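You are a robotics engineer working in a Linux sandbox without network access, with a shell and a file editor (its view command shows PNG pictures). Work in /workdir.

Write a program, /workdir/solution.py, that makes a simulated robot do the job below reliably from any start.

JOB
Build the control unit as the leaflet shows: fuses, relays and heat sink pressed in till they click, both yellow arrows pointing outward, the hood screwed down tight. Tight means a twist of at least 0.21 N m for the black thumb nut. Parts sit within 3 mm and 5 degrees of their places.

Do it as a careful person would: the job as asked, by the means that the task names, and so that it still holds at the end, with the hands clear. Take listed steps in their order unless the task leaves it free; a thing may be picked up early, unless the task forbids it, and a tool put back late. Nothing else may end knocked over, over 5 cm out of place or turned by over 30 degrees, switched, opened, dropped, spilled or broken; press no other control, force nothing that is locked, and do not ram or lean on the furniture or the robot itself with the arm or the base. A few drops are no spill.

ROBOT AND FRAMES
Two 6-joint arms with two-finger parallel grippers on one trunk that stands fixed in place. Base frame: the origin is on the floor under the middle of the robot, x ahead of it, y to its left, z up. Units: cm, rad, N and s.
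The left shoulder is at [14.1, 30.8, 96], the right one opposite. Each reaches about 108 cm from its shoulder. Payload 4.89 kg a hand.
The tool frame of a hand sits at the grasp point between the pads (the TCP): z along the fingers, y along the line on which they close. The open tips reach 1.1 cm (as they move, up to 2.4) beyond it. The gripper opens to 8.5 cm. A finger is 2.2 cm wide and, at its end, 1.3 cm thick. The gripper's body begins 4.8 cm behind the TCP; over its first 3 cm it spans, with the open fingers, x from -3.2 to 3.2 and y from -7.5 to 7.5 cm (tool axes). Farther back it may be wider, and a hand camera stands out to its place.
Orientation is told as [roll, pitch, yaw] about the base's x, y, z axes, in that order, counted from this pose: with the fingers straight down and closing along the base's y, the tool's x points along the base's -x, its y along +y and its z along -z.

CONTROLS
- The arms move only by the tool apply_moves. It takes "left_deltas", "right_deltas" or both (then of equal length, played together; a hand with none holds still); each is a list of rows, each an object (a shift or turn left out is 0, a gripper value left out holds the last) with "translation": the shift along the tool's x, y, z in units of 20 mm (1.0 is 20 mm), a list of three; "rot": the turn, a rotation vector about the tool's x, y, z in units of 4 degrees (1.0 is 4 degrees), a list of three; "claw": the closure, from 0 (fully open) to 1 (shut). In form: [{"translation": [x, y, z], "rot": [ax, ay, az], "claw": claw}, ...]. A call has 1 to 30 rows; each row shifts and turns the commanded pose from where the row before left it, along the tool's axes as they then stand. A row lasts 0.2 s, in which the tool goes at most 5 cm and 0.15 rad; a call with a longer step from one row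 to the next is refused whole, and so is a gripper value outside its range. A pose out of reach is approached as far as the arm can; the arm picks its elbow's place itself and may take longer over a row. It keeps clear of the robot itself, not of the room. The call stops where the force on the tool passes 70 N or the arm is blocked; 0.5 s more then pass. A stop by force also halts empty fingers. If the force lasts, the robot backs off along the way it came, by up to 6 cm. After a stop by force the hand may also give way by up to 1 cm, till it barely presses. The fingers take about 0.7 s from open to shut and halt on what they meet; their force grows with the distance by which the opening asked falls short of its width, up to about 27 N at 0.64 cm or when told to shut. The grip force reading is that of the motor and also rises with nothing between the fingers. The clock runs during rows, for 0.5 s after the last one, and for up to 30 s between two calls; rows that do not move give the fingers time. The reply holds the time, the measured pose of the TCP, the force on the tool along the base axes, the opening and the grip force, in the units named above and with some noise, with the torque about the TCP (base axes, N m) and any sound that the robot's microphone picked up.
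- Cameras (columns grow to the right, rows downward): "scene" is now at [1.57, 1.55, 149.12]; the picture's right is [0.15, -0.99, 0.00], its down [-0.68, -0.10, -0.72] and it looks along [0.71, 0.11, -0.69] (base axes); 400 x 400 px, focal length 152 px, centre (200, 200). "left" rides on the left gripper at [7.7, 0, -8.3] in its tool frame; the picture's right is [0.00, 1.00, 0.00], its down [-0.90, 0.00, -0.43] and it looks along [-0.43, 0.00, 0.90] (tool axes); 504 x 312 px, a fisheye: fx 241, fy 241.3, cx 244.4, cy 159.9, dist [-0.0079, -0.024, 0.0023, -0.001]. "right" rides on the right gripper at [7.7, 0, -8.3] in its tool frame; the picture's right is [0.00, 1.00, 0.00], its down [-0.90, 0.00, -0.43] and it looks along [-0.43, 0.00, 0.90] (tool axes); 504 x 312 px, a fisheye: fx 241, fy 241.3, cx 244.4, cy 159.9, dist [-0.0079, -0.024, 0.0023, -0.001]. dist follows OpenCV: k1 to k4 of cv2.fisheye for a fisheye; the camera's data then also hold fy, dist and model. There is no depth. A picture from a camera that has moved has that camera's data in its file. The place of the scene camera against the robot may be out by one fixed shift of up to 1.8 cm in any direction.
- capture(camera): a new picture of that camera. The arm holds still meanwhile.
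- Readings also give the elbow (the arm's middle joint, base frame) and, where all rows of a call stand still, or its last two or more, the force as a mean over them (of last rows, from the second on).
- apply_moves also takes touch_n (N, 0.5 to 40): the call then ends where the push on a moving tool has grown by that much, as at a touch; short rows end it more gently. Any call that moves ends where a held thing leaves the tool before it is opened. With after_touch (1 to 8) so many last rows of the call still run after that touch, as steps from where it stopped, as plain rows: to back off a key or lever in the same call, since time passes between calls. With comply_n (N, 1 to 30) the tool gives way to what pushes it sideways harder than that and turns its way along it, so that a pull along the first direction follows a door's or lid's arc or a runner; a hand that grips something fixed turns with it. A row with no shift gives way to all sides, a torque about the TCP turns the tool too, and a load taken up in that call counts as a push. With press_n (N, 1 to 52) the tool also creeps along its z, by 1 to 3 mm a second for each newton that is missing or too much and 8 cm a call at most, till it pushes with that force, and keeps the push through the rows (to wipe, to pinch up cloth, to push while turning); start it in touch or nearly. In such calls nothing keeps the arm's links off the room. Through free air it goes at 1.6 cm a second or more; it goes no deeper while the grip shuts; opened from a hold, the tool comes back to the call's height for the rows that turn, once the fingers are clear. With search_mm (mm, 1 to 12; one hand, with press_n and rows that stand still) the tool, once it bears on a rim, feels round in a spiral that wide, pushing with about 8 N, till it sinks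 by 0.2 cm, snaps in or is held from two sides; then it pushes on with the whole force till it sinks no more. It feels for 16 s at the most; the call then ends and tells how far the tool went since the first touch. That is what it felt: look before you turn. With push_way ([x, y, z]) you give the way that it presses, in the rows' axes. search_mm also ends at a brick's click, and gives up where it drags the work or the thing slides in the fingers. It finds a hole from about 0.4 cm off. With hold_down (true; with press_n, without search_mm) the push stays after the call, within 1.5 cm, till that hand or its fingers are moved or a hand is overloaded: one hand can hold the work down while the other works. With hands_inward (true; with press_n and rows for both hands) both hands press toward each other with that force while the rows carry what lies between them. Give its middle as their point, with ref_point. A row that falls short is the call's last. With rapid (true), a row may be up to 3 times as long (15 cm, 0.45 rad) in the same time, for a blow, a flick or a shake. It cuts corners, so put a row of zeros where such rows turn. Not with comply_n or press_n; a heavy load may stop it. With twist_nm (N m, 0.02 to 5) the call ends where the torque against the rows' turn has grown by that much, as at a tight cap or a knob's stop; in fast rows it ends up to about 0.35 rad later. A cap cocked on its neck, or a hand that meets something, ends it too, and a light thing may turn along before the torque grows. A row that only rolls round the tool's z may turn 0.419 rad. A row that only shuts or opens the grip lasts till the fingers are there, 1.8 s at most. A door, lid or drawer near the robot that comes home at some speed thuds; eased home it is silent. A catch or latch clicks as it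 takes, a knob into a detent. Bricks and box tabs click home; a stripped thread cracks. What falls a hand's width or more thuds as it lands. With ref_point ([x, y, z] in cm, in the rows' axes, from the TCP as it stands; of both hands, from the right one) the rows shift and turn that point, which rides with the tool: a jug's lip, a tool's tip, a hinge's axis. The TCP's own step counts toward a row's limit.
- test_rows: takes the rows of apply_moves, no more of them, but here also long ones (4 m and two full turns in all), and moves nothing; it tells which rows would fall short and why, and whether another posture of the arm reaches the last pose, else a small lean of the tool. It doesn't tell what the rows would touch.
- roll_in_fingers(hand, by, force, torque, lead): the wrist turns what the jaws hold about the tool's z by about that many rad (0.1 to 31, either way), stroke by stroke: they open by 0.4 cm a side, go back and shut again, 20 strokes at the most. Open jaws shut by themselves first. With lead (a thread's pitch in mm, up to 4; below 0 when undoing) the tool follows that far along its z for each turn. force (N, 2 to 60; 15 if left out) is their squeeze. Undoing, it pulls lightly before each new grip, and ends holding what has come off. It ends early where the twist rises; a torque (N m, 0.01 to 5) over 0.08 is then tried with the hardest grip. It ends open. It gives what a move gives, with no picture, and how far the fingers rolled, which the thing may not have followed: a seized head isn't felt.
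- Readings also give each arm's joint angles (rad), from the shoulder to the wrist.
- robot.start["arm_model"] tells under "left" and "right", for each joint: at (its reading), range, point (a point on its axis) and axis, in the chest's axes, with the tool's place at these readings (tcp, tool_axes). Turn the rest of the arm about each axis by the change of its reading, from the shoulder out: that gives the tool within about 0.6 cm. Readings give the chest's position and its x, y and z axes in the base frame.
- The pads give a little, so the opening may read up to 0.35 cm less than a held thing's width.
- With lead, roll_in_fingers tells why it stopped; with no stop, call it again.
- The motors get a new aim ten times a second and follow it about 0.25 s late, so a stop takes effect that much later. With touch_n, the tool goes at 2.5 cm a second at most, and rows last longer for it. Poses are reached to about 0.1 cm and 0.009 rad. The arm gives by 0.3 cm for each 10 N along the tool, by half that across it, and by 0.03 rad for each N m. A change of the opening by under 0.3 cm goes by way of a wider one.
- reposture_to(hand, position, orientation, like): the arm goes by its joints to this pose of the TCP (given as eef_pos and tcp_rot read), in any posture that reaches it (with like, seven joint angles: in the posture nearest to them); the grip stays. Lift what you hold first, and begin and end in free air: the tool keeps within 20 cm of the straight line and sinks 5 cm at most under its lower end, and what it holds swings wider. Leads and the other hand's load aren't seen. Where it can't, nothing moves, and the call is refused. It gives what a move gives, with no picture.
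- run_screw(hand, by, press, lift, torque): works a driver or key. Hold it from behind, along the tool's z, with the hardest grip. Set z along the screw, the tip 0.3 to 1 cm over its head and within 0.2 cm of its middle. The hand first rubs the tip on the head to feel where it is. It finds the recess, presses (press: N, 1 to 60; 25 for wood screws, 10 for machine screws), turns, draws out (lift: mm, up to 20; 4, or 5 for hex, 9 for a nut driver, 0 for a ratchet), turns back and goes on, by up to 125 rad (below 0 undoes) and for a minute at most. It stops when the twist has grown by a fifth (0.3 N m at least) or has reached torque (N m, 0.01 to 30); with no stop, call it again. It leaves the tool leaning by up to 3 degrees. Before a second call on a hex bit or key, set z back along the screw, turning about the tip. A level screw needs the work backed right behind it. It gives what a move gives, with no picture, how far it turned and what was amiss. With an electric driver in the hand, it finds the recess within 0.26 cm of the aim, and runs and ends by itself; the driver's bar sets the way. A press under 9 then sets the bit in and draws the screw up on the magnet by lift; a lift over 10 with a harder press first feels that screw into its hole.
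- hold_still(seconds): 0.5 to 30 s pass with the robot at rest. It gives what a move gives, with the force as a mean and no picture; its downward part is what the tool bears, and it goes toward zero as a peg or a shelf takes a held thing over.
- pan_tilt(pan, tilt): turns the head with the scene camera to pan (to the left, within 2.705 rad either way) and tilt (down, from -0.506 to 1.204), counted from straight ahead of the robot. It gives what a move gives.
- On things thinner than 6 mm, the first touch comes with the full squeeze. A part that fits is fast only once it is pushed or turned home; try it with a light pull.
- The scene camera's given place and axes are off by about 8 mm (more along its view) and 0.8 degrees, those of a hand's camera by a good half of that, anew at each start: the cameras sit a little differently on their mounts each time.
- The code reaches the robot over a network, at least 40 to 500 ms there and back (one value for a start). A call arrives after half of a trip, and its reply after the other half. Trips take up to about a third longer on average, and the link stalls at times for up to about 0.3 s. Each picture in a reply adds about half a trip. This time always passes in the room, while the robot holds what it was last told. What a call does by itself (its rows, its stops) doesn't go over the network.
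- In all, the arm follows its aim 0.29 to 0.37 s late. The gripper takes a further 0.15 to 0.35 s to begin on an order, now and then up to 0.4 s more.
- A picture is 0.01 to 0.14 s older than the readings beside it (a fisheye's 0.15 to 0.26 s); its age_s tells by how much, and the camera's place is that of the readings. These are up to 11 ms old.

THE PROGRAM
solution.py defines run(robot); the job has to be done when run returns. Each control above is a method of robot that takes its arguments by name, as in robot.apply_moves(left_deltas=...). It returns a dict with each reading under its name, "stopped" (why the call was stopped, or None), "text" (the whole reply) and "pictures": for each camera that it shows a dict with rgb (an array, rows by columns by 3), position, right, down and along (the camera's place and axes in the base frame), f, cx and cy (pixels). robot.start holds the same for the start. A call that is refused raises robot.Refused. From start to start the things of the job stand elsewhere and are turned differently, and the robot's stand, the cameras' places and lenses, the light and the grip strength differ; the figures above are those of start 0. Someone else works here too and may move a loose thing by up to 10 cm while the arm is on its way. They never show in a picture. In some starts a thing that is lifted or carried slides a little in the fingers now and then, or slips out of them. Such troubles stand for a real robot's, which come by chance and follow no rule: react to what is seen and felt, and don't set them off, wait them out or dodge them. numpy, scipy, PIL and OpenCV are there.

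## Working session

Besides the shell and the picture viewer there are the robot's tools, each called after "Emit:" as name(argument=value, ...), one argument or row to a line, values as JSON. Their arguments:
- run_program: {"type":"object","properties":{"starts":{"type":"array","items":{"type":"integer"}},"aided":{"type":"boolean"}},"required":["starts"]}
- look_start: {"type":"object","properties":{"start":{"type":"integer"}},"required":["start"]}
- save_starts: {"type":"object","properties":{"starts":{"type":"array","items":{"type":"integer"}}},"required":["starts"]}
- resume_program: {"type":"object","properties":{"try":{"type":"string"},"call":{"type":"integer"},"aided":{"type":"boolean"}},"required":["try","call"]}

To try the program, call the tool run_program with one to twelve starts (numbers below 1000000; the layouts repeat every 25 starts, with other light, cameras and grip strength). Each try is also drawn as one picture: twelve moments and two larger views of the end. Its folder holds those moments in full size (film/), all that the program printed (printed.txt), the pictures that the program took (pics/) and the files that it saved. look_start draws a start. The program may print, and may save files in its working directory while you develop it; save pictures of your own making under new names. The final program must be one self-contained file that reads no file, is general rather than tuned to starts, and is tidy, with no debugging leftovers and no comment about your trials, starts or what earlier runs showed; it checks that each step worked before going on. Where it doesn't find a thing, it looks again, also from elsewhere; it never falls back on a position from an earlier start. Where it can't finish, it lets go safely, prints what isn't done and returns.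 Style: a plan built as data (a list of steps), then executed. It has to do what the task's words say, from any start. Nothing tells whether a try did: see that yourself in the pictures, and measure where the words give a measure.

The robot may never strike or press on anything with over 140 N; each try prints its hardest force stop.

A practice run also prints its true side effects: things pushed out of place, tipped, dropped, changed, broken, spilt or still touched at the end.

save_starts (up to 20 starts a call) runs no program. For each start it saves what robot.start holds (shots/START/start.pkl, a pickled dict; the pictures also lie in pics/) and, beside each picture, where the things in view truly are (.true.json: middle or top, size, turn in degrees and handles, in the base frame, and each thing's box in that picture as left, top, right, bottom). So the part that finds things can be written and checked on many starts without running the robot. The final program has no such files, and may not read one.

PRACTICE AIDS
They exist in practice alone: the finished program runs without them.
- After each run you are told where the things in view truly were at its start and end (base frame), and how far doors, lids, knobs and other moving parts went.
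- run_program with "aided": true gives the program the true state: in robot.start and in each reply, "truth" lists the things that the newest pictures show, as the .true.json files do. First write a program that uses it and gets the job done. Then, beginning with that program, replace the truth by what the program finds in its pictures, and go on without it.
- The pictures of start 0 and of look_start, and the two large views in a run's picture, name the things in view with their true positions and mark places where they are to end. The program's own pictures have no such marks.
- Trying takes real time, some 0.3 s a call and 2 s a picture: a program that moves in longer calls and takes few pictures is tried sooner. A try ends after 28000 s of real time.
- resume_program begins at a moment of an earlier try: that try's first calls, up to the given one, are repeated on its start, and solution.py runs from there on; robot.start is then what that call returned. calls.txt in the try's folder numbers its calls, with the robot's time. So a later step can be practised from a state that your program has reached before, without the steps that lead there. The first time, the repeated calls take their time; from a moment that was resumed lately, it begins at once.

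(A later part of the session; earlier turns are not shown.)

```bash
cd /workdir && cat t17.py && cat t7.py && cat t13.py t14.py t18.py && cat exp.txt && cat src/dev.py dev.py 2>/dev/null | head -200
```

```text
from t10 import *
class R: pass
for run,ns in (('023_start104',(273,295,317,339,344)),('023_start102',(88,109)),('023_start114',(113,135,157,179,308,330,352))):
    for n in ns:
        sc,V,d=ctx(run,n); c=[c for c in d['calls'] if c['n']==n][0]; s='left' if 'left_deltas' in c['kw'] else 'right'
        r=R(); r.start=pickle.load(open('/workdir/shots/0/start.pkl','rb')) if os.path.exists('/workdir/shots/0/start.pkl') else None
        r.start=dict(d['start'],arm_model=d['start']['arm_model']); a=Arm(r,s); a.note(c['r'])
        B=a.balls(a.pose,a.opening); nh=len(B)-7
        low=B[:,2]-B[:,3]-74; g=np.array([sc.clearance(b[None],sc.all('spacer')) for b in B])
        i=int(np.argmin(g)); j=nh+int(np.argmin(low[nh:])); cam=low[nh-4:nh].min()
        near=min((t for t in sc.things if t.kind!='spacer'),key=lambda t:t.shape.distance(put(inv(t.pose),B[i:i+1,:3]))[0])
        print(run[-3:],n,'wrist low %.1f (ball %d at %s inside %.1f) cam low %.1f'%(low[j],j-nh,B[j,:3].round(0),sc.inside_bench(B[j,:3]),cam),'| gap %.1f ball %d'%(g[i],i-nh),B[i].round(1),near.kind,'local',put(inv(a.pose),B[i,:3]).round(1))
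print(a.wrist_link,a.hand_length,a.sidestep)
"""kinematic dry run of the routes on the 25 layouts"""
from tl import *
def go(s,*goals,**o):
    s.rows=0; last=s.pose
    for g in goals: s.rows+=len(s.between(last,g,o.get('step',4))); last=g
    s.top=max(g[2,3] for g in goals)-s.pose[2,3]; s.pose=goals[-1]
Arm.go=go; Arm.look=lambda s:True
def grip(s,o): s.opening=o
Arm.grip=grip
FALL=os.environ.get('FALL','').split(); rng=np.random.default_rng(int(os.environ.get('SEED',0)))
for n in map(int,sys.argv[1:] or range(25)):
    t0=time.time(); b=fake_builder(n); out=[]
    for a in b.arms: a.pose=frame((42,np.copysign(36,a.shoulder[1]),108),hand_axes(0)); a.calibrated=True
    hands=sorted(b.arms,key=lambda a:a is not b.fitter)
    for step in PLAN:
        if not b.scene.loose(step.kind):
            t=Thing(step.kind,b.seat_of(step)); t.fitted=True; b.scene.things.append(t); continue
        t=b.scene.loose(step.kind)[0]
        try:
          if FALL and t.kind in FALL:
            b.scene.things.remove(t); seat=b.seat_of(step)[:3,3]; start=t.place
            lies=[UPRIGHT]+TOPPLED.get(t.kind,[]); t=Thing(t.kind,np.eye(4),lies[rng.integers(len(lies))])
            for _ in range(200):
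                p=start+(seat-start)*rng.random()+rng.normal(0,2,3); t.pose=flat(*p[:2],b.scene.deck(p)-t.shape.bottom,rng.uniform(0,6.3))
                balls=np.c_[put(raised(t.pose,0.1),t.shape.balls[:,:3]),t.shape.balls[:,3]]
                if b.scene.clearance(balls)>0 and b.scene.inside_bench(p)>1: break
            b.scene.things.append(t); out.append('[%s %.1f z%.1f]'%(t.kind,t.lie.tip,t.place[2]-74))
          for _ in range(6):
            if not b.look_at(t.place,viewing_distance(t.kind)): out.append('**nolook '+t.kind)
            a,g,slack,ready=b.choose(t,step)
            b.travel(a,raised(t.pose@g.tool,headroom(t)),g.width+1.3*slack)
            a.load,a.hold,a.width,a.opening=t,inv(g.tool),g.width,g.width; b.scene.things.remove(t); a.pose=raised(t.pose@g.tool,MARGIN+0.3)
            if ready: break
            if g.next_lie: a.hold=a.hold@g.next_frame; t=a.load=Thing(t.kind,a.load_pose,g.next_lie)
            sp=b.free_spot(a,step); b.travel(a,raised(sp,MARGIN+0.3)@inv(a.hold)); out.append(('right-' if g.next_lie else 'down-')+t.kind[:3]+('!' if slack<1 else '')); a.pose=sp@inv(a.hold); b.release(a,sp,1.6)
          else: raise Trouble('rounds')
          entry=HANDLING[t.kind].entry; angle=b.best_turn(a,t,step,g)[1]; goal=b.seat_of(step)@flat(0,0,0,angle)@inv(a.hold)
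          lift=next((lift for lift in entry+0.7+np.arange(12) if b.gap(a,raised(goal,lift))>0.2),entry+0.7)
          b.travel(a,raised(goal,lift)); out.append('%s%s'%(t.kind[:2],'%.1f'%slant(g.tool) if t.kind=='hood' else ''))
          a.pose=goal; t.fitted=True; b.release(a,b.seat_of(step)@flat(0,0,0,angle),0.4); b.travel(a,a.drawn_in(raised(a.pose,5))); a.opening=8.5
        except Trouble as e:
            out.append('**%s %s'%(t.kind,e)); b.scene.things=[u for u in b.scene.things if u is not t]; t=Thing(t.kind,b.seat_of(step)); t.fitted=True; b.scene.things.append(t)
            for a in b.arms: a.load=None; a.pose=frame((42,np.copysign(36,a.shoulder[1]),108),hand_axes(0))
    b.park(b.busy)
    print(n,b.fitter.side,'%.0fs'%(time.time()-t0),' '.join(out),flush=True)
from t10 import *
import tl
CASES=[(103,(78,80,82),'spacer',(62.8,27.9,74)),(103,(125,127,129),'spacer',(69.8,9.6,74)),(103,(173,175,177),'spacer',(69.8,9.6,74)),(104,(484,486,488),'spacer',(72.9,21.1,75.3)),(104,(147,149,151),'spacer',(60.8,7.1,74)),(109,(201,203,205),'fuse',(84.6,-30,77.1))]
def case(run,ns,kind,at):
    sc,V,d=ctx(run,ns[0]); vs=[V(n) for n in ns]
    sc.things=[t for t in sc.things if not (t.kind==kind and not t.fitted and not any(KIND.get(u['name'])==kind and np.linalg.norm(u['centre'][:2]-t.place[:2])<1 for v in vs for u in v.log['truth'] or []))]
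    return sc,[sc.wipe_known(v) for v in vs],kind,np.array(at,float)
if __name__=='__main__':
  ims=[]
  for c in CASES:
    sc,vs,kind,at=case(*c); t0=time.time()
    b=[p for v in vs for p in sc.blots(kind,v)]
    s=sc.strays(kind,vs,b); t1=time.time()
    print(c[:2],len(b),'%.1fs'%(t1-t0),['%.2f %s d%.1f'%(t.evidence,'T' if t.lie.tip else 'U',np.linalg.norm(t.place[:2]-at[:2])) for t in s[:7]])
    others=[t for t in sc.things if t.covers(at,4)]; res=[]
    for z in sc.decks(at):
        for lift,pr in ((0,False),(0.3,True),(0.8,True),(1.3,True)):
            for t in sc.guesses(kind,vs,(*at[:2],z+lift),1.2,others,pr):
                res.append(t); print('    z%.1f %s %s ev %.2f m %.2f slant %.2f %s'%(z,lift,'T' if t.lie.tip else 'U',t.evidence,match(t.shape,t.pose,vs,others),slant(t.pose),t.place.round(2))) if t.evidence>0.17 else 0
    best=max(res,key=lambda t:t.evidence); print('   true',tr(vs[0],kind,at)['centre'],'%.1fs'%(time.time()-t1))
    ims.append(np.vstack([draw(v,[best],S=250,size=best.shape.extent.max()*v.scale(at)+14) for v in vs]))
  cv2.imwrite('/tmp/a.png',np.hstack(ims)[...,::-1])
from t13 import *
import t13, tl
for W in (0.8,):
  ims=[]
  for c in CASES:
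    sc,vs,kind,at=case(*c); t0=time.time()
    b=[p for v in vs for p in sc.blots(kind,v)]
    s=sc.strays(kind,vs,b,1.0,True); t1=time.time()
    f=lambda s:['%.2f %s s%.2f d%.1f z%.1f'%(t.evidence,'T' if t.lie.tip else 'U',slant(t.pose),np.linalg.norm(t.place[:2]-at[:2]),t.place[2]) for t in s[:5]]
    print(c[:2],len(b),'%.1fs'%(t1-t0),f(s))
    s2=sc.strays(kind,vs,sc.ledges(at,9),1.7,False)
    print('     ledges %.1fs'%(time.time()-t1),f(s2),flush=True)
from t13 import *
C2=[('023_start104',(538,540,542),'fuse',(72.4,30.3,77.1)),('023_start114',(243,245,247),'spacer',(79.1,-42.0,75.3)),('023_start103',(331,333,335),'fuse',(75.4,32.2,77.2)),('023_start100',(172,174,176),'spacer',(75.9,30.6,75.3)),('023_start109',(227,229,231),'fuse',(88.8,-25.1,74.5)),('023_start104',(486,488,490),'fuse',(83.4,38,74.5))]
if __name__=='__main__':
  ims=[]
  for c in C2:
    sc,vs,kind,at=case(*c); B={}
    def bb(t):
        points = put(t.pose, t.shape.points)
        t.gap=min(sc.clearance(np.c_[points, np.zeros(len(points))]), points[:, 2].min() - sc.level); t.ok=Scene.borne(sc,t); return True
    sc.borne=bb; others=[t for t in sc.things if t.covers(at,4)]; res=[]
    print(c[:2],[v.log['n'] for v in vs])
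    for z in sc.decks(at):
        for lift in PROPS:
            for t in sc.guesses(kind,vs,np.r_[at[:2],z],1.2,lift,others):
                res.append(t); print('    z%.1f %s %s ev %.2f m %.2f slant %.2f gap %.2f %s %s'%(z,lift,'T' if t.lie.tip else 'U',t.evidence,match(t.shape,t.pose,vs,others),slant(t.pose),t.gap,t.ok,t.place.round(2)))
    del sc.borne
    best=max(res,key=lambda t:t.evidence,default=Thing(kind,flat(*at)))
    ims.append(np.vstack([draw(v,[best],S=260,size=best.shape.extent.max()*v.scale(at)+12) for v in vs]))
  cv2.imwrite('/tmp/a.png',np.hstack(ims)[...,::-1])
{
 103: dict(stop=7, drops=dict(spacer=1, fuse=1)), 104: dict(stop=7, drops=dict(spacer=1, fuse=1)), 100: dict(stop=7, drops=dict(spacer=1, fuse=1)),
 102: dict(stop=7, drops=dict(spacer=1, fuse=1)), 114: dict(stop=7, drops=dict(spacer=1, fuse=1)),
 105: dict(only=['inlet','fan','hood','nut'], drops=dict(hood=1, nut=1)), 106: dict(only=['inlet','fan','hood','nut'], drops=dict(nut=1, hood=1)),
 108: dict(stop=8, drops=dict(fuse=1, board=1)), 109: dict(stop=10, drops=dict(fuse=1, relay=1))}


# ================= development logging (not part of the final program)
import pickle as _pk, time as _time, traceback as _tb, base64 as _b64, zlib as _zl
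np.set_printoptions(precision=3, suppress=True, linewidth=220)
LOG = []; SEEN = {}; STATES = {}
FILL = False
STOP_AT = 99
WALL = 1900; T0 = _time.time(); EXPS = {}
ALLSPOTS = False
NAMES = {'board':'control board','spacer':'white spacer','fan':'cooling fan','inlet':'mains inlet','hood':'clear hood','fuse':'cartridge fuse','relay':'plug-in relay','sink':'heat sink','nut':'black thumb nut','rest':'fuse rest','chassis':'steel chassis','leaflet':'leaflet'}
KIND = {v: k for k, v in NAMES.items()}
def truthing(t):
    k = KIND.get(t['name'])
    if not k: return None
    T = flat(*t['centre'][:2], t['centre'][2] if k == 'fuse' else t['foot_top_z'][0], np.radians(t['yaw']) + (np.pi if k == 'fan' else 0))
    if k == 'leaflet': T = T @ flat(0, -9.65, 0)
    u = Thing(k, T); u.tilt = t.get('tilt', 0); return u
def _fmt(a):
    if isinstance(a, (float, np.floating)): return '%.3f' % a
    return str(a)
def log(*a):
    t = ' '.join(map(_fmt, a)).replace("the force on the tool changed by as much as was asked; the commanded pose now lies on the row's line, as far along as the tool got", 'TOUCH')
    for side in ('left', 'right'): t = t.replace(side + '_wrist_torque', 'tq').replace(side + '_gripper_width', 'w').replace(side + '_finger_force', 'ff').replace(side + '_mean force', 'mf').replace(' (%s hand)' % side, '')
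    LINES.append('[%d %.0fs %s] %s' % (SPY.n, SPY.last.get('clock', 0), SPY.tag, t))
LINES = []; BRAG = []; ONLY = None
def brag(t): BRAG.append(t)
def keep(**k): LOG[-1].setdefault('kept', {}).update(k)
def after_slip(builder, arm, lost):
    log('slipped', arm.load_pose[:3, 3]); FELL.append((lost.kind, arm.load_pose[:3, 3], builder))
FELL = []
def fell_report():
    kind, place, builder = FELL[-1]
    c = [t for t in SPY.truth or [] if KIND.get(t['name']) == kind and np.linalg.norm(t['centre'][:2] - place[:2]) < 14 and not any(k.kind == kind and np.linalg.norm(k.place[:2] - t['centre'][:2]) < 1 for k in builder.scene.things)]
    if c:
        t = min(c, key=lambda t: np.linalg.norm(t['centre'] - place)); FELL.pop()
        local = put(inv(builder.scene.all('chassis')[0].pose), t['centre'])
        log('fell', t, place, local); brag('fell %s tilt %s' % (local.round(1), t.get('tilt')))
def fell(kind, place):
    c = [t for t in SPY.truth or [] if KIND.get(t['name']) == kind]
    if not c: return ''
    t = min(c, key=lambda t: np.linalg.norm(t['centre'] - place)); return 'TRUE %s yaw %s tilt %s' % (t['centre'], t['yaw'], t.get('tilt'))
DROPS = {}; DROPPED = collections.Counter(); RNG = None
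def induce(builder, arm, way, step):
    global RNG
    if RNG is None: RNG = np.random.default_rng(int(abs(builder.scene.level) * 1e6) % 2 ** 31)
    number = max(STATES, default=-1)
    if not arm.load or not SPY.tag.startswith('seat') or DROPPED[number] or RNG.random() > DROPS.get(arm.load.kind, 0): return
    DROPPED[number] += 1
    line = [T for leg in zip([arm.pose] + way, way) for T in arm.between(*leg, 1.2 * step)]
    if len(line) < 4: return
    k = int(RNG.integers(1 if RNG.random() < 0.25 and arm.load.kind not in LARGE else max(1, len(line) - 7), len(line) + 1)); arm.go(*line[:k], step=1.3 * step, rest=0)
    T = arm.pose; kind = arm.load.kind
    if kind not in ('hood', 'board'):
        for _ in range(5):
            U = frame(arm.load_pose[:3, 3] + (0, 0, 0.5), turn(np.r_[RNG.normal(0, 0.2, 2), 0])) @ frame(-arm.load_pose[:3, 3]) @ T
            if builder.gap(arm, U) > 0.8 and arm.spare_reach(U) > 0.5: arm.go(U, rest=2); break
    SPY._r.apply_moves(**{arm.side + '_deltas': [{'claw': float(np.clip(1 - (arm.width + 2) / 8.5, 0, 1))}, {}, {}]})
    arm.go(*line[k:k + 1], step=1.3 * step); arm.grip(0)
    raise Trouble('DROP %s' % kind)
def tag(t): SPY.tag = t
def brief(reply):
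    plain = ('clock', 'eef_pos', 'tcp_rot', 'wrist_force', 'joint', 'elbow', 'chest', 'head pan', 'truth')
    other = 'right_' if SPY.side == 'left' else 'left_'
    return ' | '.join(l for l in reply['text'].split('\n') if not any(p in l.split(':')[0] for p in plain) and not l.startswith(other) and not l.startswith('stopped in row'))
def versus(kind, pose, tool=None):
    c = [u for u in map(truthing, SPY.truth or []) if u and u.kind == kind]
    if not c: return ''
    u = min(c, key=lambda u: np.linalg.norm(u.place - pose[:3, 3]))
    return 'truth-est %s yaw %.1f tilt %s' % (((u.place - pose[:3, 3]) @ (np.eye(3) if tool is None else tool[:3, :3])).round(2), np.degrees(wrap(heading(u.pose) - heading(pose), u.period or 1e-9)), u.tilt)
def audit(builder, what):
    scene = builder.scene
    T = [u for u in map(truthing, SEEN.values()) if u and u.kind != 'leaflet']
    if what != 'calibrated': SEEN.clear()
    out = []; used = set()
    for u in T:
        c = [t for t in scene.things if t.kind == u.kind and np.linalg.norm(t.place[:2] - u.place[:2]) < 2.5]
        if c:
            t = min(c, key=lambda t: np.linalg.norm(t.place - u.place)); used.add(t); d = np.linalg.norm(t.place[:2] - u.place[:2]); a = np.degrees(wrap(heading(u.pose) - heading(t.pose), u.period or 1e-9))
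            if what in ('survey', 'calibrated') or d > 0.6 or abs(a) > 6: out.append('%s %.1f/%.0f' % (u.kind, d, a))
        else:
            out.append('**MISSED %s %s' % (u.kind, u.place.round(1)))
            if what == 'survey': brag('missed-' + u.kind)
            if FILL and what == 'survey': scene.things.append(u)
    if T and what in ('survey', 'calibrated'): out += ['**EXTRA %s %s' % (t.kind, t.place.round(1)) for t in scene.things if t not in used and t.kind != 'leaflet']
    counts = collections.Counter(t.kind for t in scene.things)
    if out or not T: log(what, '; '.join(out), dict(counts) if what != 'hover' or not T else '')
class Done(BaseException): pass
def checkpoint(builder, number):
    if ONLY and PLAN[number].kind not in ONLY: return True
    STATES[number] = dict(call=SPY.n, level=builder.scene.level, bench=builder.scene.bench, size=builder.scene.size, lens=[a.lens for a in sorted(builder.arms, key=lambda a: a.side)], things=[(t.kind, t.pose, t.fitted) for t in builder.scene.things])
    LINES.append('======== step %d %s cpu %.0f' % (number, PLAN[number].kind, _time.process_time())); brag('|' + PLAN[number].kind[:3])
    SEEN.clear()
    if number >= STOP_AT: raise Done()
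class Spy:
    def __init__(s, robot):
        s._r = robot; s.start = robot.start; s.Refused = robot.Refused; s.last = robot.start; s.n = 0; s.pics = 0; s.tag = ''; s.calls = []; s.truth = None; s.side = 'left'
    def __getattr__(s, name):
        f = getattr(s._r, name)
        def call(**kw):
            if _time.time() - T0 > WALL: brag('WALL-LIMIT'); raise Done()
            r = f(**kw); s.n += 1
            if name == 'capture':
                s.pics += 1
                p = r['pictures'][kw['camera']]
                LOG.append(dict(n=s.n, tag=s.tag, hand=kw['camera'], pic={k: v for k, v in p.items() if k != 'rgb'}, truth=r.get('truth'),
                                last={k: v for k, v in s.last.items() if k not in ('pictures', 'arm_model', 'truth')}))
                s.truth = r.get('truth')
                if FELL: fell_report()
                for t in s.truth or []: SEEN[(t['name'], round(t['centre'][0]), round(t['centre'][1]))] = t
            else:
                s.last = r; s.side = kw.get('hand') or ('left' if 'left_deltas' in kw else 'right')
                s.calls.append(dict(n=s.n, tag=s.tag, name=name, kw={k: (len(v) if 'deltas' in k else v) for k, v in kw.items()}, r={k: v for k, v in r.items() if k not in ('pictures', 'truth')}))
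                extra = [k for k in r if 'sound' in k or 'heard' in k]
                if extra: log('SOUND', {k: r[k] for k in extra}); brag(str(r[extra[0]]))
            return r
        return call
def _key(s): return str([round(v, 1) for v in list(s['left_joint angles'][:2]) + list(s['right_joint angles'][:2]) + list(s['head pan, tilt'])] + [round(v) for v in list(s['left_eef_pos']) + list(s['right_eef_pos'])])
_run = run
def run(robot):
    global SPY, STOP_AT, ONLY, DROPS, T0
    T0 = _time.time()
    e = EXPS.get(_key(robot.start))
    if e: STOP_AT, ONLY, DROPS = e.get('stop', 99), e.get('only'), e.get('drops', {}); brag(str(e))
    SPY = Spy(robot); t0 = _time.time(); c0 = _time.process_time()
    try:
        _run(SPY)
    except Done:
        pass
    except Exception:
        LINES.append(_tb.format_exc()); brag('CRASH ' + _tb.format_exc()[-300:])
    finally:
        _pk.dump(dict(log=LOG, calls=SPY.calls, states=STATES, start={k: v for k, v in SPY.start.items() if k not in ('pictures', 'truth')}), open('log.pkl', 'wb'))
        open('dev.txt', 'w').write('\n'.join(LINES) + '\n'); print(' '.join(BRAG))
        print('real %.0f s, cpu %.0f s, calls %d, pictures %d, clock %s' % (_time.time() - t0, _time.process_time() - c0, SPY.n, SPY.pics, SPY.last.get('clock')))
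```

```bash
cd /workdir && cat src/c_parts.py src/d_vision.py
```

```text
# ---------------------------------------------------------------- the things of the job

PLATE_TOP, SPACER_HEIGHT, BOARD_TOP, HOOD_TOP, HANDLE_HEIGHT = 0.63, 1.2, 0.16, 5.76, 8.57
STUDS = [(6.0 * i, 4.0 * j) for i, j in CORNERS]
PILLARS = [(-8.8, -4.4), (8.8, 4.4)]
RELAY_SOCKETS = [(-4.9, 2.0), (-4.9, -2.0)]
FUSE_CLIPS = [(3.6, -0.5), (3.6, -3.0)]
SINK_SOCKET, FAN_POCKET, INLET_POCKET = (3.4, 2.9), (-9.8, 0.0), (9.6, 0.0)
PITCH, THREAD = 0.1, 0.62        # a nut's way for each turn, and in all
TWIST = 0.3                      # N m; the job asks for 0.21 at least


def socket(shape, place, size_x, size_y, bottom, top, wall=0.3):
    x, y = place
    for side in (-1, 1):
        shape.block(x + side * (size_x - wall) / 2, y, wall, size_y, bottom, top)
        shape.block(x, y + side * (size_y - wall) / 2, size_x, wall, bottom, top)
    shape.rect(x, y, size_x, size_y, top).rect(x, y, size_x, size_y, bottom)
    for z in (bottom, top):
        shape.rect(x, y, size_x - 2 * wall, size_y - 2 * wall, z)


def chassis_shape():
    shape = Shape(0.3).block(0, 0, 22.5, 12.5, 0, PLATE_TOP).rect(0, 0, 22.5, 12.52, PLATE_TOP)
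    shape.rect(0, 0, 8.03, 1.42, PLATE_TOP).rect(0, -5.79, 8.0, 0.95, PLATE_TOP)
    for x, y in STUDS:
        shape.rod((x, y, PLATE_TOP), 0.19, 2.1, rims=())
    for x, y in PILLARS:
        shape.rod((x, y, PLATE_TOP), 0.49, 5.52).rod((x, y, 6.15), 0.29, 1.65, rims=(1,))
    socket(shape, FAN_POCKET, 2.17, 5.66, PLATE_TOP, 1.72)
    socket(shape, INLET_POCKET, 2.62, 5.66, PLATE_TOP, 1.56)
    return shape


def board_shape():
    shape = Shape(0.2).block(0, 0, 14, 10, 0, BOARD_TOP).rect(0, 0, 14, 10, BOARD_TOP)
    shape.block(-0.6, 0, 2.2, 2.8, BOARD_TOP, 2.72).rect(-0.6, 0, 2.2, 2.8, 2.72)
    for x in (-1.26, 0.06):
        shape.line((x, -1.3, 2.72), (x, 1.3, 2.72))
    for x, y in STUDS:
        shape.circle((x, y, BOARD_TOP), 0.47)
    for place in RELAY_SOCKETS:
        socket(shape, place, 3.5, 2.8, BOARD_TOP, 0.73)
    socket(shape, SINK_SOCKET, 3.68, 2.86, BOARD_TOP, 0.62)
    for x, y in FUSE_CLIPS:
        for side in (-1, 1):
            shape.block(x + side * 1.45, y, 0.6, 1.7, BOARD_TOP, 1.04)
    return shape


def fuse_shape():
    shape = Shape(0.12).rod((-1.9, 0, 0), 0.5, 3.8, axis=0)
    return shape.circle((-1, 0, 0), 0.51, axis=0).circle((1, 0, 0), 0.51, axis=0)


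def sink_shape():
    shape = Shape(0.2).block(0, 0, 3.0, 2.2, 0, 2.45).rect(0, 0, 3.0, 2.2, 0)
    for x in np.linspace(-1.41, 1.41, 8):
        shape.rect(x, 0, 0.18, 2.2, 2.45)
    for i, j in CORNERS:
        shape.line((i * 1.5, j * 1.1, 0), (i * 1.5, j * 1.1, 2.45))
    return shape


def arrowed_box(size_x, size_y, height, tail, point):
    return Shape().box(0, 0, size_x, size_y, 0, height).outline((tail, -0.71, height), (point, 0, height), (tail, 0.71, height))


def hood_shape():
    shape = Shape(0.3).block(0, 0, 22.55, 12.5, 0, HOOD_TOP).rect(0, 0, 22.55, 12.5, HOOD_TOP)
    for i, j in CORNERS:
        shape.line((i * 11.27, j * 6.25, 0), (i * 11.27, j * 6.25, HOOD_TOP))
    for side, (x, y) in zip((-1, 1), PILLARS):
        shape.line((-11.27, side * 6.25, 0), (11.27, side * 6.25, 0))
        shape.circle((x, y, HOOD_TOP), 0.77).circle((x, y, HOOD_TOP), 0.37)
        shape.rod((side * 4.5, 0, HOOD_TOP), 0.56, 1.7, rims=()).block(side * 4.2, 0, 1.7, 1.1, 7.5, 9.1)
    return shape.rod((-3.3, 0, HANDLE_HEIGHT), 0.56, 6.6, axis=0, rims=())


def leaflet_shape():
    slope = np.array([0, -26.5, 13.4]) / 29.7
    shape = Shape(1.0).outline((-21, 0, 0.05), (21, 0, 0.05), (21, 13.4, 26.5), (-21, 13.4, 26.5))
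    shape.extent = np.array([21, 19.3, 26.5])
    return shape.solid([slope, (1, 0, 0), (-1, 0, 0), (0, 1, 0), (0, 0, 1), (0, 0, -1)], [0, 21, 21, 19.3, 26.5, 0])


SHAPES = {
    "chassis": chassis_shape(),
    "board": board_shape(),
    "hood": hood_shape(),
    "leaflet": leaflet_shape(),
    "rest": Shape(0.3).block(0, 0, 6.1, 10, 0, 0.2).rect(0, 0, 6.1, 10, 0.2),
    "fuse": fuse_shape(),
    "sink": sink_shape(),
    "relay": Shape().box(0, 0, 2.77, 2.08, 0, 2.44),
    "inlet": arrowed_box(1.96, 4.92, 3.21, -0.3, 0.77),
    "fan": arrowed_box(1.47, 4.95, 4.96, -0.42, 0.64),
    "spacer": Shape(0.1).rod((0, 0, 0), 0.59, 1.1).circle((0, 0, 1.1), 0.26).circle((0, 0, 0), 0.26),
    "nut": Shape().rod((0, 0, 0.65), 1.37, 1.19).rod((0, 0, 0), 0.76, 0.65).circle((0, 0, 1.84), 0.31).circle((0, 0, 0), 0.31),
}

# The smallest turn about the vertical after which a thing looks the same; 0 for round ones.
PERIOD = {"hood": np.pi, "rest": np.pi, "fuse": np.pi, "sink": np.pi, "relay": np.pi, "spacer": 0.0, "nut": 0.0}
ARROWED = ("inlet", "fan")

# The height of the surface on which a falling part may land.
DECKS = {"chassis": PLATE_TOP, "board": BOARD_TOP, "hood": HOOD_TOP, "rest": 0.2}

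# How a part lies: its turn about its own axis, and the angle by which it has then tipped over toward x.
Lie = collections.namedtuple("Lie", "spin tip")

QUARTER = np.pi / 2
UPRIGHT = Lie(0, 0)
TOPPLED = {
    "spacer": [Lie(0, QUARTER)],
    "nut": [Lie(0, 0.82), Lie(0, QUARTER), Lie(0, np.pi)],
    **{kind: [Lie(0, QUARTER), Lie(QUARTER, QUARTER), Lie(0, np.pi)] for kind in ("sink", "relay", "inlet", "fan")},
}


def tipped(kind, lie):
    """The part's own frame, in the level frame under its middle when it lies so."""
    if lie == UPRIGHT:
        return np.eye(4)
    R = turn((0, lie.tip, 0)) @ turn((0, 0, lie.spin))
    points = SHAPES[kind].points @ R.T
    return frame(-np.r_[(points.min(0) + points.max(0))[:2] / 2, points[:, 2].min()], R)


@functools.lru_cache(None)
def shape_of(kind, lie):
    return SHAPES[kind] if lie == UPRIGHT else SHAPES[kind].moved(tipped(kind, lie))


def period_of(kind, lie):
    if lie.tip % np.pi == 0:
        return PERIOD.get(kind, 2 * np.pi)
    return np.pi if kind == "spacer" else 2 * np.pi


class Thing:
    def __init__(self, kind, pose, lie=UPRIGHT):
        self.kind, self.pose, self.lie = kind, pose, lie
        self.shape, self.period = shape_of(kind, lie), period_of(kind, lie)
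        self.fitted = False
        self.evidence = 0.0           # its best edge match
        self.detail = 0.0             # pixels to the cm in the picture that its pose is from

    @property
    def place(self):
        return self.pose[:3, 3]

    def at(self, pose):
        return Thing(self.kind, pose, self.lie)

    def covers(self, point, margin=0.3):
        (x, y, _), (length, width, _) = put(inv(self.pose), point), self.shape.extent + margin
        return abs(x) < length and (0 if self.kind == "leaflet" else -width) < y < width


# ---------------------------------------------------------------- pictures

def camera_frame(picture):
    u, _, v = np.linalg.svd(np.array([picture["right"], picture["down"], picture["along"]]).T)
    return frame(picture["position"], u @ v)


def sample(image, uv):
    return cv2.remap(image, np.ascontiguousarray(uv, np.float32), None, cv2.INTER_LINEAR)


def doubled(normals):
    """These directions with their angles doubled, so that opposite ones count as the same."""
    return np.c_[normals[:, 0] ** 2 - normals[:, 1] ** 2, 2 * normals[:, 0] * normals[:, 1]]


class View:
    """A picture of a hand camera, with the hand's pose and opening when it was taken."""

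    def __init__(self, arm, picture):
        self.arm, self.data, self.opening = arm, picture, arm.opening
        self.given = camera_frame(picture)
        self.tool = self.given @ inv(CAMERA_MOUNT)
        self.image = cv2.GaussianBlur(np.asarray(picture["rgb"], np.float32), (0, 0), 0.6)
        self.centre = np.array([picture["cx"], picture["cy"]])
        self.focus = np.array([picture["f"], picture["fy"]])
        self.colours = None
        self.wiped = None             # where the edges of known things have been taken out

    @property
    def camera(self):
        return self.given @ self.arm.lens

    def _stretch(self, angle):
        return np.polyval([*self.data["dist"][::-1], 1], angle ** 2)

    def project(self, points, camera=None):
        q = put(inv(self.camera if camera is None else camera), points)
        off_axis = np.maximum(np.hypot(q[..., 0], q[..., 1]), 1e-9)
        angle = np.minimum(np.arctan2(off_axis, q[..., 2]), 1.5)
        return self.centre + self.focus * q[..., :2] * (angle * self._stretch(angle) / off_axis)[..., None]

    def rays(self, uv):
        plane = (np.asarray(uv, float) - self.centre) / self.focus
        angle = bent = np.maximum(np.linalg.norm(plane, axis=-1, keepdims=True), 1e-9)
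        for _ in range(6):
            angle = bent / self._stretch(angle)
        return np.concatenate([plane * np.sin(angle) / bent, np.cos(angle)], -1) @ self.camera[:3, :3].T

    def on_level(self, uv, z):
        rays, eye = self.rays(uv), self.camera[:3, 3]
        return eye + rays * (z - eye[2]) / np.minimum(rays[..., 2:], -1e-3)

    def scale(self, point):
        """Pixels to the cm at that point."""
        return self.focus[0] / np.linalg.norm(point - self.camera[:3, 3])

    def inside(self, uv):
        return (np.linalg.norm(uv - self.centre, axis=-1) < 232) & (uv[..., 1] > 4) & (uv[..., 1] < len(self.image) - 6)

    def hidden(self, points, others=(), grow=0.15):
        """Which points the fingers, made thicker by grow, or other things cover."""
        eye, back = self.camera[:3, 3], inv(self.tool)
        covered = finger_shape(round(self.opening * 10)).hides(put(back, points), put(back, eye), grow)
        rays = (points - eye) / np.linalg.norm(points - eye, axis=1, keepdims=True)
        for thing in others:
            way = thing.place - eye
            passing = ~covered & (way @ way - (rays @ way) ** 2 < thing.shape.extent @ thing.shape.extent)
            if passing.any():
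                back = inv(thing.pose)
                covered[passing] = thing.shape.hides(put(back, points[passing]), put(back, eye), -0.02)
        return covered

    def grid(self, step):
        rows, columns = self.image.shape[:2]
        return np.stack(np.meshgrid(np.arange(0, columns, step), np.arange(0, rows, step)), -1) + (step - 1) / 2

    def enlarge(self, mask):
        return cv2.resize(mask.astype(np.uint8), self.image.shape[1::-1], interpolation=cv2.INTER_NEAREST) > 0

    def directions(self):
        """For each pixel, the doubled angle of the colour gradient, scaled by how surely there is an edge."""
        gx, gy = (cv2.Sobel(self.image, cv2.CV_32F, i, 1 - i, scale=1 / 8) for i in (1, 0))
        xx, yy, xy = (gx * gx).sum(2), (gy * gy).sum(2), (gx * gy).sum(2)
        floor = cv2.GaussianBlur(xx + yy, (0, 0), 2.0) * 0.5 + 20
        return np.dstack([xx - yy, 2 * xy]) / (xx + yy + floor)[..., None]

    def blurred(self):
        return cv2.GaussianBlur(self.directions, (0, 0), 1.0)

    def edges(self):
        return np.linalg.norm(self.directions, axis=2) > 0.4

    def edge_offsets(self, uv, normals, reach):
        """How far along each normal the nearest clear edge lies, and how much to trust it."""
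        steps = np.arange(-reach - 1, reach + 1.01, 0.5)
        line = uv[:, None] + normals[:, None] * steps[:, None]
        profile = sum(sample(self.image, line + side * normals[:, None, ::-1] * (1, -1)) for side in (-0.7, 0, 0.7)) / 3
        slope = np.linalg.norm(profile[:, 2:] - profile[:, :-2], axis=2)
        before, peak, after, steps = slope[:, :-2], slope[:, 1:-1], slope[:, 2:], steps[2:-2]
        merit = np.where((peak >= before) & (peak > after), peak * np.exp(-0.5 * (steps / (0.6 * reach)) ** 2), 0)
        best = np.arange(len(uv)), merit.argmax(1)
        before, peak, after = before[best], peak[best], after[best]
        offsets = steps[best[1]] + 0.25 * (before - after) / np.minimum(before - 2 * peak + after, -1e-6)
        found = merit[best] > 0
        return np.where(found, offsets, 0), np.clip((peak - 3) / 15, 0, 1) * found


def visible_edges(shape, pose, view, others=(), spacing=0.0):
    """The shape's edge points that this view shows, with their pixels and normals in the picture."""
    eye = put(inv(pose), view.camera[:3, 3])
    stride = max(1, int(spacing / shape.gap / view.scale(pose[:3, 3])))
    points, tangents = (part[::stride] for part in shape.edges(eye))
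    uv = view.project(put(pose, points))
    along = view.project(put(pose, points + 0.01 * tangents)) - uv
    length = np.linalg.norm(along, axis=1)
    keep = view.inside(uv) & (length > 0.0025 * view.scale(pose[:3, 3]))
    if keep.any():
        keep[keep] = ~shape.hides(points[keep], eye) & ~view.hidden(put(pose, points[keep]), others)
    keep = np.flatnonzero(keep)
    if spacing:
        keep = keep[np.unique(uv[keep] // (0.8 * spacing) @ (1, 1000), return_index=True)[1]]
    return points[keep], uv[keep], along[keep, ::-1] * (1, -1) / length[keep, None]


def scan(shape, poses, views, reach, others=(), grain=1):
    """Of these poses, each shifted level by up to reach in steps of grain pixels, the best matching one and its match (0 to 1)."""
    pixels = reach * max(view.scale(poses[0][:3, 3]) for view in views)
    tiles = int(pixels / 22) + 1
    count = int(np.ceil(pixels / tiles / grain))
    shifts = np.float32(list(itertools.product(np.arange(-count, count + 1) / max(count, 1) * reach / tiles, repeat=2)))
    middles = (2 * np.arange(tiles) + 1 - tiles) * reach / tiles
    fields = [view.directions if grain == 1 else view.blurred for view in views]
    best = -np.inf, poses[0], 0.0
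    for x, y, pose in itertools.product(middles, middles, poses):
        pose = frame((x, y, 0)) @ pose
        total, seen = np.zeros(len(shifts)), 6
        for view, field in zip(views, fields):
            points, uv, normals = visible_edges(shape, pose, view, others, spacing=2.5 * grain)
            if len(points):
                drift = (view.project(put(pose, points) + 0.1 * np.eye(3)[:2, None]) - uv) * 10
                found = sample(field, np.float32(uv) + np.tensordot(shifts, np.float32(drift), 1))
                total += found.reshape(len(shifts), -1) @ np.float32(doubled(normals)).ravel()
                seen += len(points)
        if total.max() / seen ** 0.5 > best[0]:
            best = total.max() / seen ** 0.5, frame((*shifts[total.argmax()], 0)) @ pose, total.max() / seen
    return best[1:]


def match(shape, pose, views, others=()):
    return scan(shape, [pose], views, 0, others)[1]


def conviction(shape, pose, views, others=()):
    """How well the edges match, on all of the shape's sides and on the worse half of them: a chance likeness holds on few only.

    Edges inside the outline count less, and so do those that fall on the edges of known things.
    """
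    sums, counts = [], []
    for view in views:
        _, uv, normals = visible_edges(shape, pose, view, others, spacing=1.5)
        if len(uv) > 8:
            outward = normals * np.sign(((uv - uv.mean(0)) * normals).sum(1, keepdims=True))
            sides = (np.arctan2(*outward.T) // (np.pi / 4) % 8).astype(int)
            weights = np.where((uv @ outward.T).max(0) - (uv * outward).sum(1) < 1.5, 1, 0.2)
            sums += [*np.bincount(sides, weights * (sample(view.directions, uv[None])[0] * doubled(normals)).sum(1))]
            counts += [*np.bincount(sides, weights * (1 - 0.8 * sample(view.wiped, uv[None])[0]))]
    means = np.sort([total / count for total, count in zip(sums, counts) if count > 1.5])
    return (sum(sums) / (sum(counts) + 10) + means[:len(means) // 2].mean()) / 2 if len(means) > 3 * len(views) else 0.0


def solve(shape, views, model, spread, others=(), reaches=(3, 2, 1.5)):
    """The parameters that lay the shape's edges on the pictures' edges.

    model(x, view) gives the thing's pose and the camera's; spread is how far each parameter may be from zero.
    """
    spread = np.asarray(spread, float)
    x, free = np.zeros(len(spread)), np.flatnonzero(spread)
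    prior = spread[free] ** -2
    for reach in reaches:
        misses, slopes, trusts = [np.zeros(0)], [np.zeros((0, len(free)))], [np.zeros(0)]
        for view in views:
            pose, camera = model(x, view)
            points, uv, normals = visible_edges(shape, view.camera @ inv(camera) @ pose, view, others)
            if len(points):
                offsets, trust = view.edge_offsets(uv, normals, reach)
                varied = [model(x + 1e-4 * np.eye(len(x))[i], view) for i in free]
                slopes.append(np.stack([((view.project(put(T, points), C) - uv) * normals).sum(1) for T, C in varied], 1) / 1e-4)
                misses.append(-offsets)
                trusts.append(trust)
        miss, slope, trust = np.concatenate(misses), np.vstack(slopes), np.concatenate(trusts)
        step = np.zeros(len(free))
        for _ in range(10):
            weight = trust / (1 + ((miss + slope @ step) / max(0.35, reach / 5)) ** 2) ** 1.5 / 0.5 ** 2
            step = -np.linalg.solve(slope.T @ (slope * weight[:, None]) + np.diag(prior), slope.T @ (weight * miss) + prior * x[free])
        x[free] += step
    return x


def refine(shape, pose, views, spread, others=(), about=None):
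    """The pose fitted to the pictures; spread holds for shifts and turns along the axes of the frame about."""
    about = pose if about is None else about
    rest = inv(about) @ pose
    return about @ nudge(solve(shape, views, lambda x, view: (about @ nudge(x) @ rest, view.camera), spread, others)) @ rest
```

```bash
cd /workdir && cat src/a_geom.py && cat ed.py && sed -n 95,152p src/b_shape.py && timeout 200 python t17.py
```

```text
import collections
import copy
import functools
import itertools

import cv2
import numpy as np
from scipy.ndimage import maximum_filter1d
from scipy.spatial.transform import Rotation

# ---------------------------------------------------------------- geometry

inv = np.linalg.inv
DOWN = np.diag([-1.0, 1.0, -1.0])        # the tool's axes with the fingers straight down


def turn(vector):
    """The rotation matrix of a rotation vector."""
    return cv2.Rodrigues(np.asarray(vector, float))[0]


def frame(position=(0, 0, 0), rotation=None):
    T = np.eye(4)
    T[:3, 3] = position
    if rotation is not None:
        T[:3, :3] = rotation
    return T


def flat(x, y, z, yaw=0.0):
    """The frame of something that stands upright."""
    return frame((x, y, z), turn((0, 0, yaw)))


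def raised(T, height):
    return frame((0, 0, height)) @ T


def at_height(T, z):
    return raised(T, z - T[2, 3])


def turned(T, angles):
    """T, turned about the vertical through its origin by each of these angles."""
    return [frame(T[:3, 3], turn((0, 0, angle)) @ T[:3, :3]) for angle in angles]


def nudge(six):
    return frame(six[:3], turn(six[3:6]))


def put(T, points):
    return np.asarray(points, float) @ T[:3, :3].T + T[:3, 3]


def wrap(angle, period=2 * np.pi):
    return (angle + period / 2) % period - period / 2


def heading(T):
    return float(np.arctan2(-T[0, 1], T[1, 1]))


def slant(T):
    """The angle between T's z axis and the vertical."""
    return np.arccos(np.clip(abs(T[2, 2]), 0, 1))


def unit(angle):
    return np.array([np.cos(angle), np.sin(angle)])


def hand_axes(yaw, lean=(0.0, 0.0)):
    """Tool axes for a turn about the vertical and a lean of the fingers toward (x, y), in rad."""
    return turn((lean[1], -lean[0], 0)) @ turn((0, 0, yaw)) @ DOWN


def yaw_and_lean(R):
    along = R[:3, 2]
    level = np.hypot(along[0], along[1])
    lean = along[:2] * (np.arctan2(level, -along[2]) / level if level > 1e-9 else 1.0)
    return heading(turn((lean[1], -lean[0], 0)).T @ R[:3, :3] @ DOWN), lean


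def pose_error(T, goal):
    """Shift and rotation vector (base axes) that take T to goal."""
    return np.r_[goal[:3, 3] - T[:3, 3], Rotation.from_matrix(goal[:3, :3] @ T[:3, :3].T).as_rotvec()]

def sub(f,a,b):
    f='/workdir/'+f; s=open(f).read(); assert s.count(a)==1,(f,s.count(a),a); open(f,'w').write(s.replace(a,b))
def between(f,a,b,new):
    f='/workdir/'+f; s=open(f).read(); i=s.index(a); j=s.index(b,i) if b else len(s); open(f,'w').write(s[:i]+new+s[j:])
        """Edge points and their directions, with the outlines that round parts have from eye."""
        points, tangents = [self.points], [self.tangents]
        for spine, axis, radius in self.tubes:
            way = eye - spine[0]
            way -= axis * (way @ axis)
            distance = max(np.linalg.norm(way), radius * 1.01)
            share = radius / distance
            for side in (-1, 1):
                points.append(spine + share * (share * way + side * np.sqrt(1 - share ** 2) * np.cross(axis, way)))
                tangents.append(np.broadcast_to(axis, spine.shape))
        return np.vstack(points), np.vstack(tangents)

    def _heights(self, points):
        return (self.normals.reshape(-1, 3) @ points.T).reshape(*self.offsets.shape, -1) - self.offsets[..., None]

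    def hides(self, points, eye, grow=-0.01):
        """Which points lie behind a solid as seen from eye."""
        at_point, at_eye = self._heights(points) - grow, self._heights(eye[None]) - grow
        with np.errstate(divide="ignore", invalid="ignore"):
            crossing = at_point / (at_point - at_eye)
        enter = np.where(at_point > 0, np.where(at_eye > 0, 2, crossing), 0).max(1)
        leave = np.where((at_eye > 0) & (at_point <= 0), crossing, 1).min(1)
        return (enter < leave).any(0)

    def distance(self, points):
        """A lower bound on each point's distance from the solids."""
        return self._heights(points).max(1).min(0)


CORNERS = ((-1, -1), (1, -1), (1, 1), (-1, 1))
FULL_OPENING = 8.5
CAMERA_MOUNT = frame((7.69, 0, -8.3), np.array([[0, 1, 0], [-0.9027, 0, -0.4303], [-0.4303, 0, 0.9027]]).T)


def fingertip(opening):
    """How far the fingertips reach beyond the TCP at this opening."""
    return np.sqrt(5.75 ** 2 - (opening / 2 - 0.57) ** 2) - 3.3


@functools.lru_cache(None)
def finger_shape(millimetres):
    """Pads, links and knuckles at an opening, in the tool frame."""
    opening = millimetres / 10
    tip, shape = fingertip(opening), Shape()
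    for side in (-1, 1):
        shape.block(0, side * (opening / 2 + 0.5), 2.2, 1.0, tip - 4, tip)
        shape.block(0, side * (opening / 2 + 1.2), 1.8, 1.0, tip - 4, tip - 0.9)
        shape.block(0, side * (opening / 2 + 1.9), 3.9, 3.8, tip - 8, tip - 3.6)
        shape.block(0, side * (opening / 4 + 4.0), 2.6, 2.8, -8, tip - 4.4)
    return shape.block(0, 0, 6.4, 7.6, -8, -4.8)


@functools.lru_cache(None)
def hand_balls(millimetres):
    """Balls (x, y, z, radius) that stand for the whole hand, in the tool frame."""
    wrist = [(0, 0, z, 4.2) for z in np.arange(-10, -29, -3.0)]
    camera = [(x, y, z, 2.4) for x, z in ((8.0, -9.5), (5.0, -11.5)) for y in (-1, 1)]
    return np.r_[finger_shape(millimetres).balls, wrist, camera]
104 273 wrist low 7.5 (ball 3 at [69. 27. 87.] inside 8.1) cam low 1.8 | gap 0.8 ball -67 [92.3 39.7 75.5  0.5] rest local [0.6 1.9 1.9]
104 295 wrist low 7.6 (ball 3 at [69. 28. 87.] inside 7.3) cam low 2.3 | gap 1.3 ball -67 [92.1 40.1 76.   0.5] rest local [0.6 1.9 1.9]
104 317 wrist low 7.6 (ball 3 at [69. 28. 87.] inside 7.6) cam low 2.0 | gap 1.0 ball -67 [91.8 40.1 75.7  0.5] rest local [0.6 1.9 1.9]
104 339 wrist low 7.6 (ball 3 at [69. 27. 87.] inside 8.1) cam low 1.7 | gap 0.6 ball -67 [91.9 40.1 75.3  0.5] rest local [0.6 1.8 1.9]
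104 344 wrist low 14.6 (ball 0 at [95. 54. 94.] inside 33.9) cam low 11.7 | gap 0.8 ball -46 [87.3 41.  78.   1.5] fuse local [-0.5  2.8 -2.7]
102 88 wrist low 9.4 (ball 3 at [ 63. -24.  88.] inside 16.0) cam low 1.8 | gap 0.1 ball -116 [ 83.5 -39.1  75.4   0.5] chassis local [ 0.6 -1.9  1.9]
102 109 wrist low 9.6 (ball 3 at [ 64. -24.  89.] inside 16.2) cam low 1.8 | gap 0.1 ball -116 [ 83.4 -39.   75.3   0.5] chassis local [ 0.6 -1.9  1.9]
114 113 wrist low 5.1 (ball 3 at [ 46. -31.  84.] inside -0.5) cam low 12.2 | gap -0.1 ball -10 [ 60.7 -38.2  85.6   4.2] chassis local [  0.   0. -13.]
114 135 wrist low 5.5 (ball 3 at [ 46. -31.  85.] inside -0.2) cam low 12.5 | gap -0.3 ball -10 [ 60.9 -38.1  85.8   4.2] chassis local [  0.   0. -13.]
114 157 wrist low 4.5 (ball 3 at [ 45. -31.  83.] inside -1.0) cam low 11.7 | gap 0.3 ball -11 [ 62.  -40.3  83.3   4.2] chassis local [  0.  -0. -10.]
114 179 wrist low 3.6 (ball 3 at [ 45. -32.  83.] inside -1.5) cam low 11.1 | gap 0.3 ball -111 [ 69.6 -44.6  75.6   0.5] chassis local [-0.4 -2.6  1. ]
114 308 wrist low 5.5 (ball 3 at [ 56. -23.  85.] inside 12.3) cam low 13.2 | gap -0.3 ball 5 [ 59.  -34.   86.3   5. ] chassis local [ -4.5  12.8 -18.7]
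114 330 wrist low 3.9 (ball 3 at [ 56. -24.  83.] inside 11.4) cam low 11.6 | gap -0.0 ball -101 [ 82.9 -32.   76.7   0.5] relay local [ 0.4 -2.5  1. ]
114 352 wrist low 3.8 (ball 3 at [ 55. -25.  83.] inside 10.6) cam low 11.6 | gap 0.1 ball -101 [ 82.7 -31.9  76.7   0.5] relay local [ 0.4 -2.5  1. ]
9.997628000000002 24.210000000000008 13.395928000000001
```

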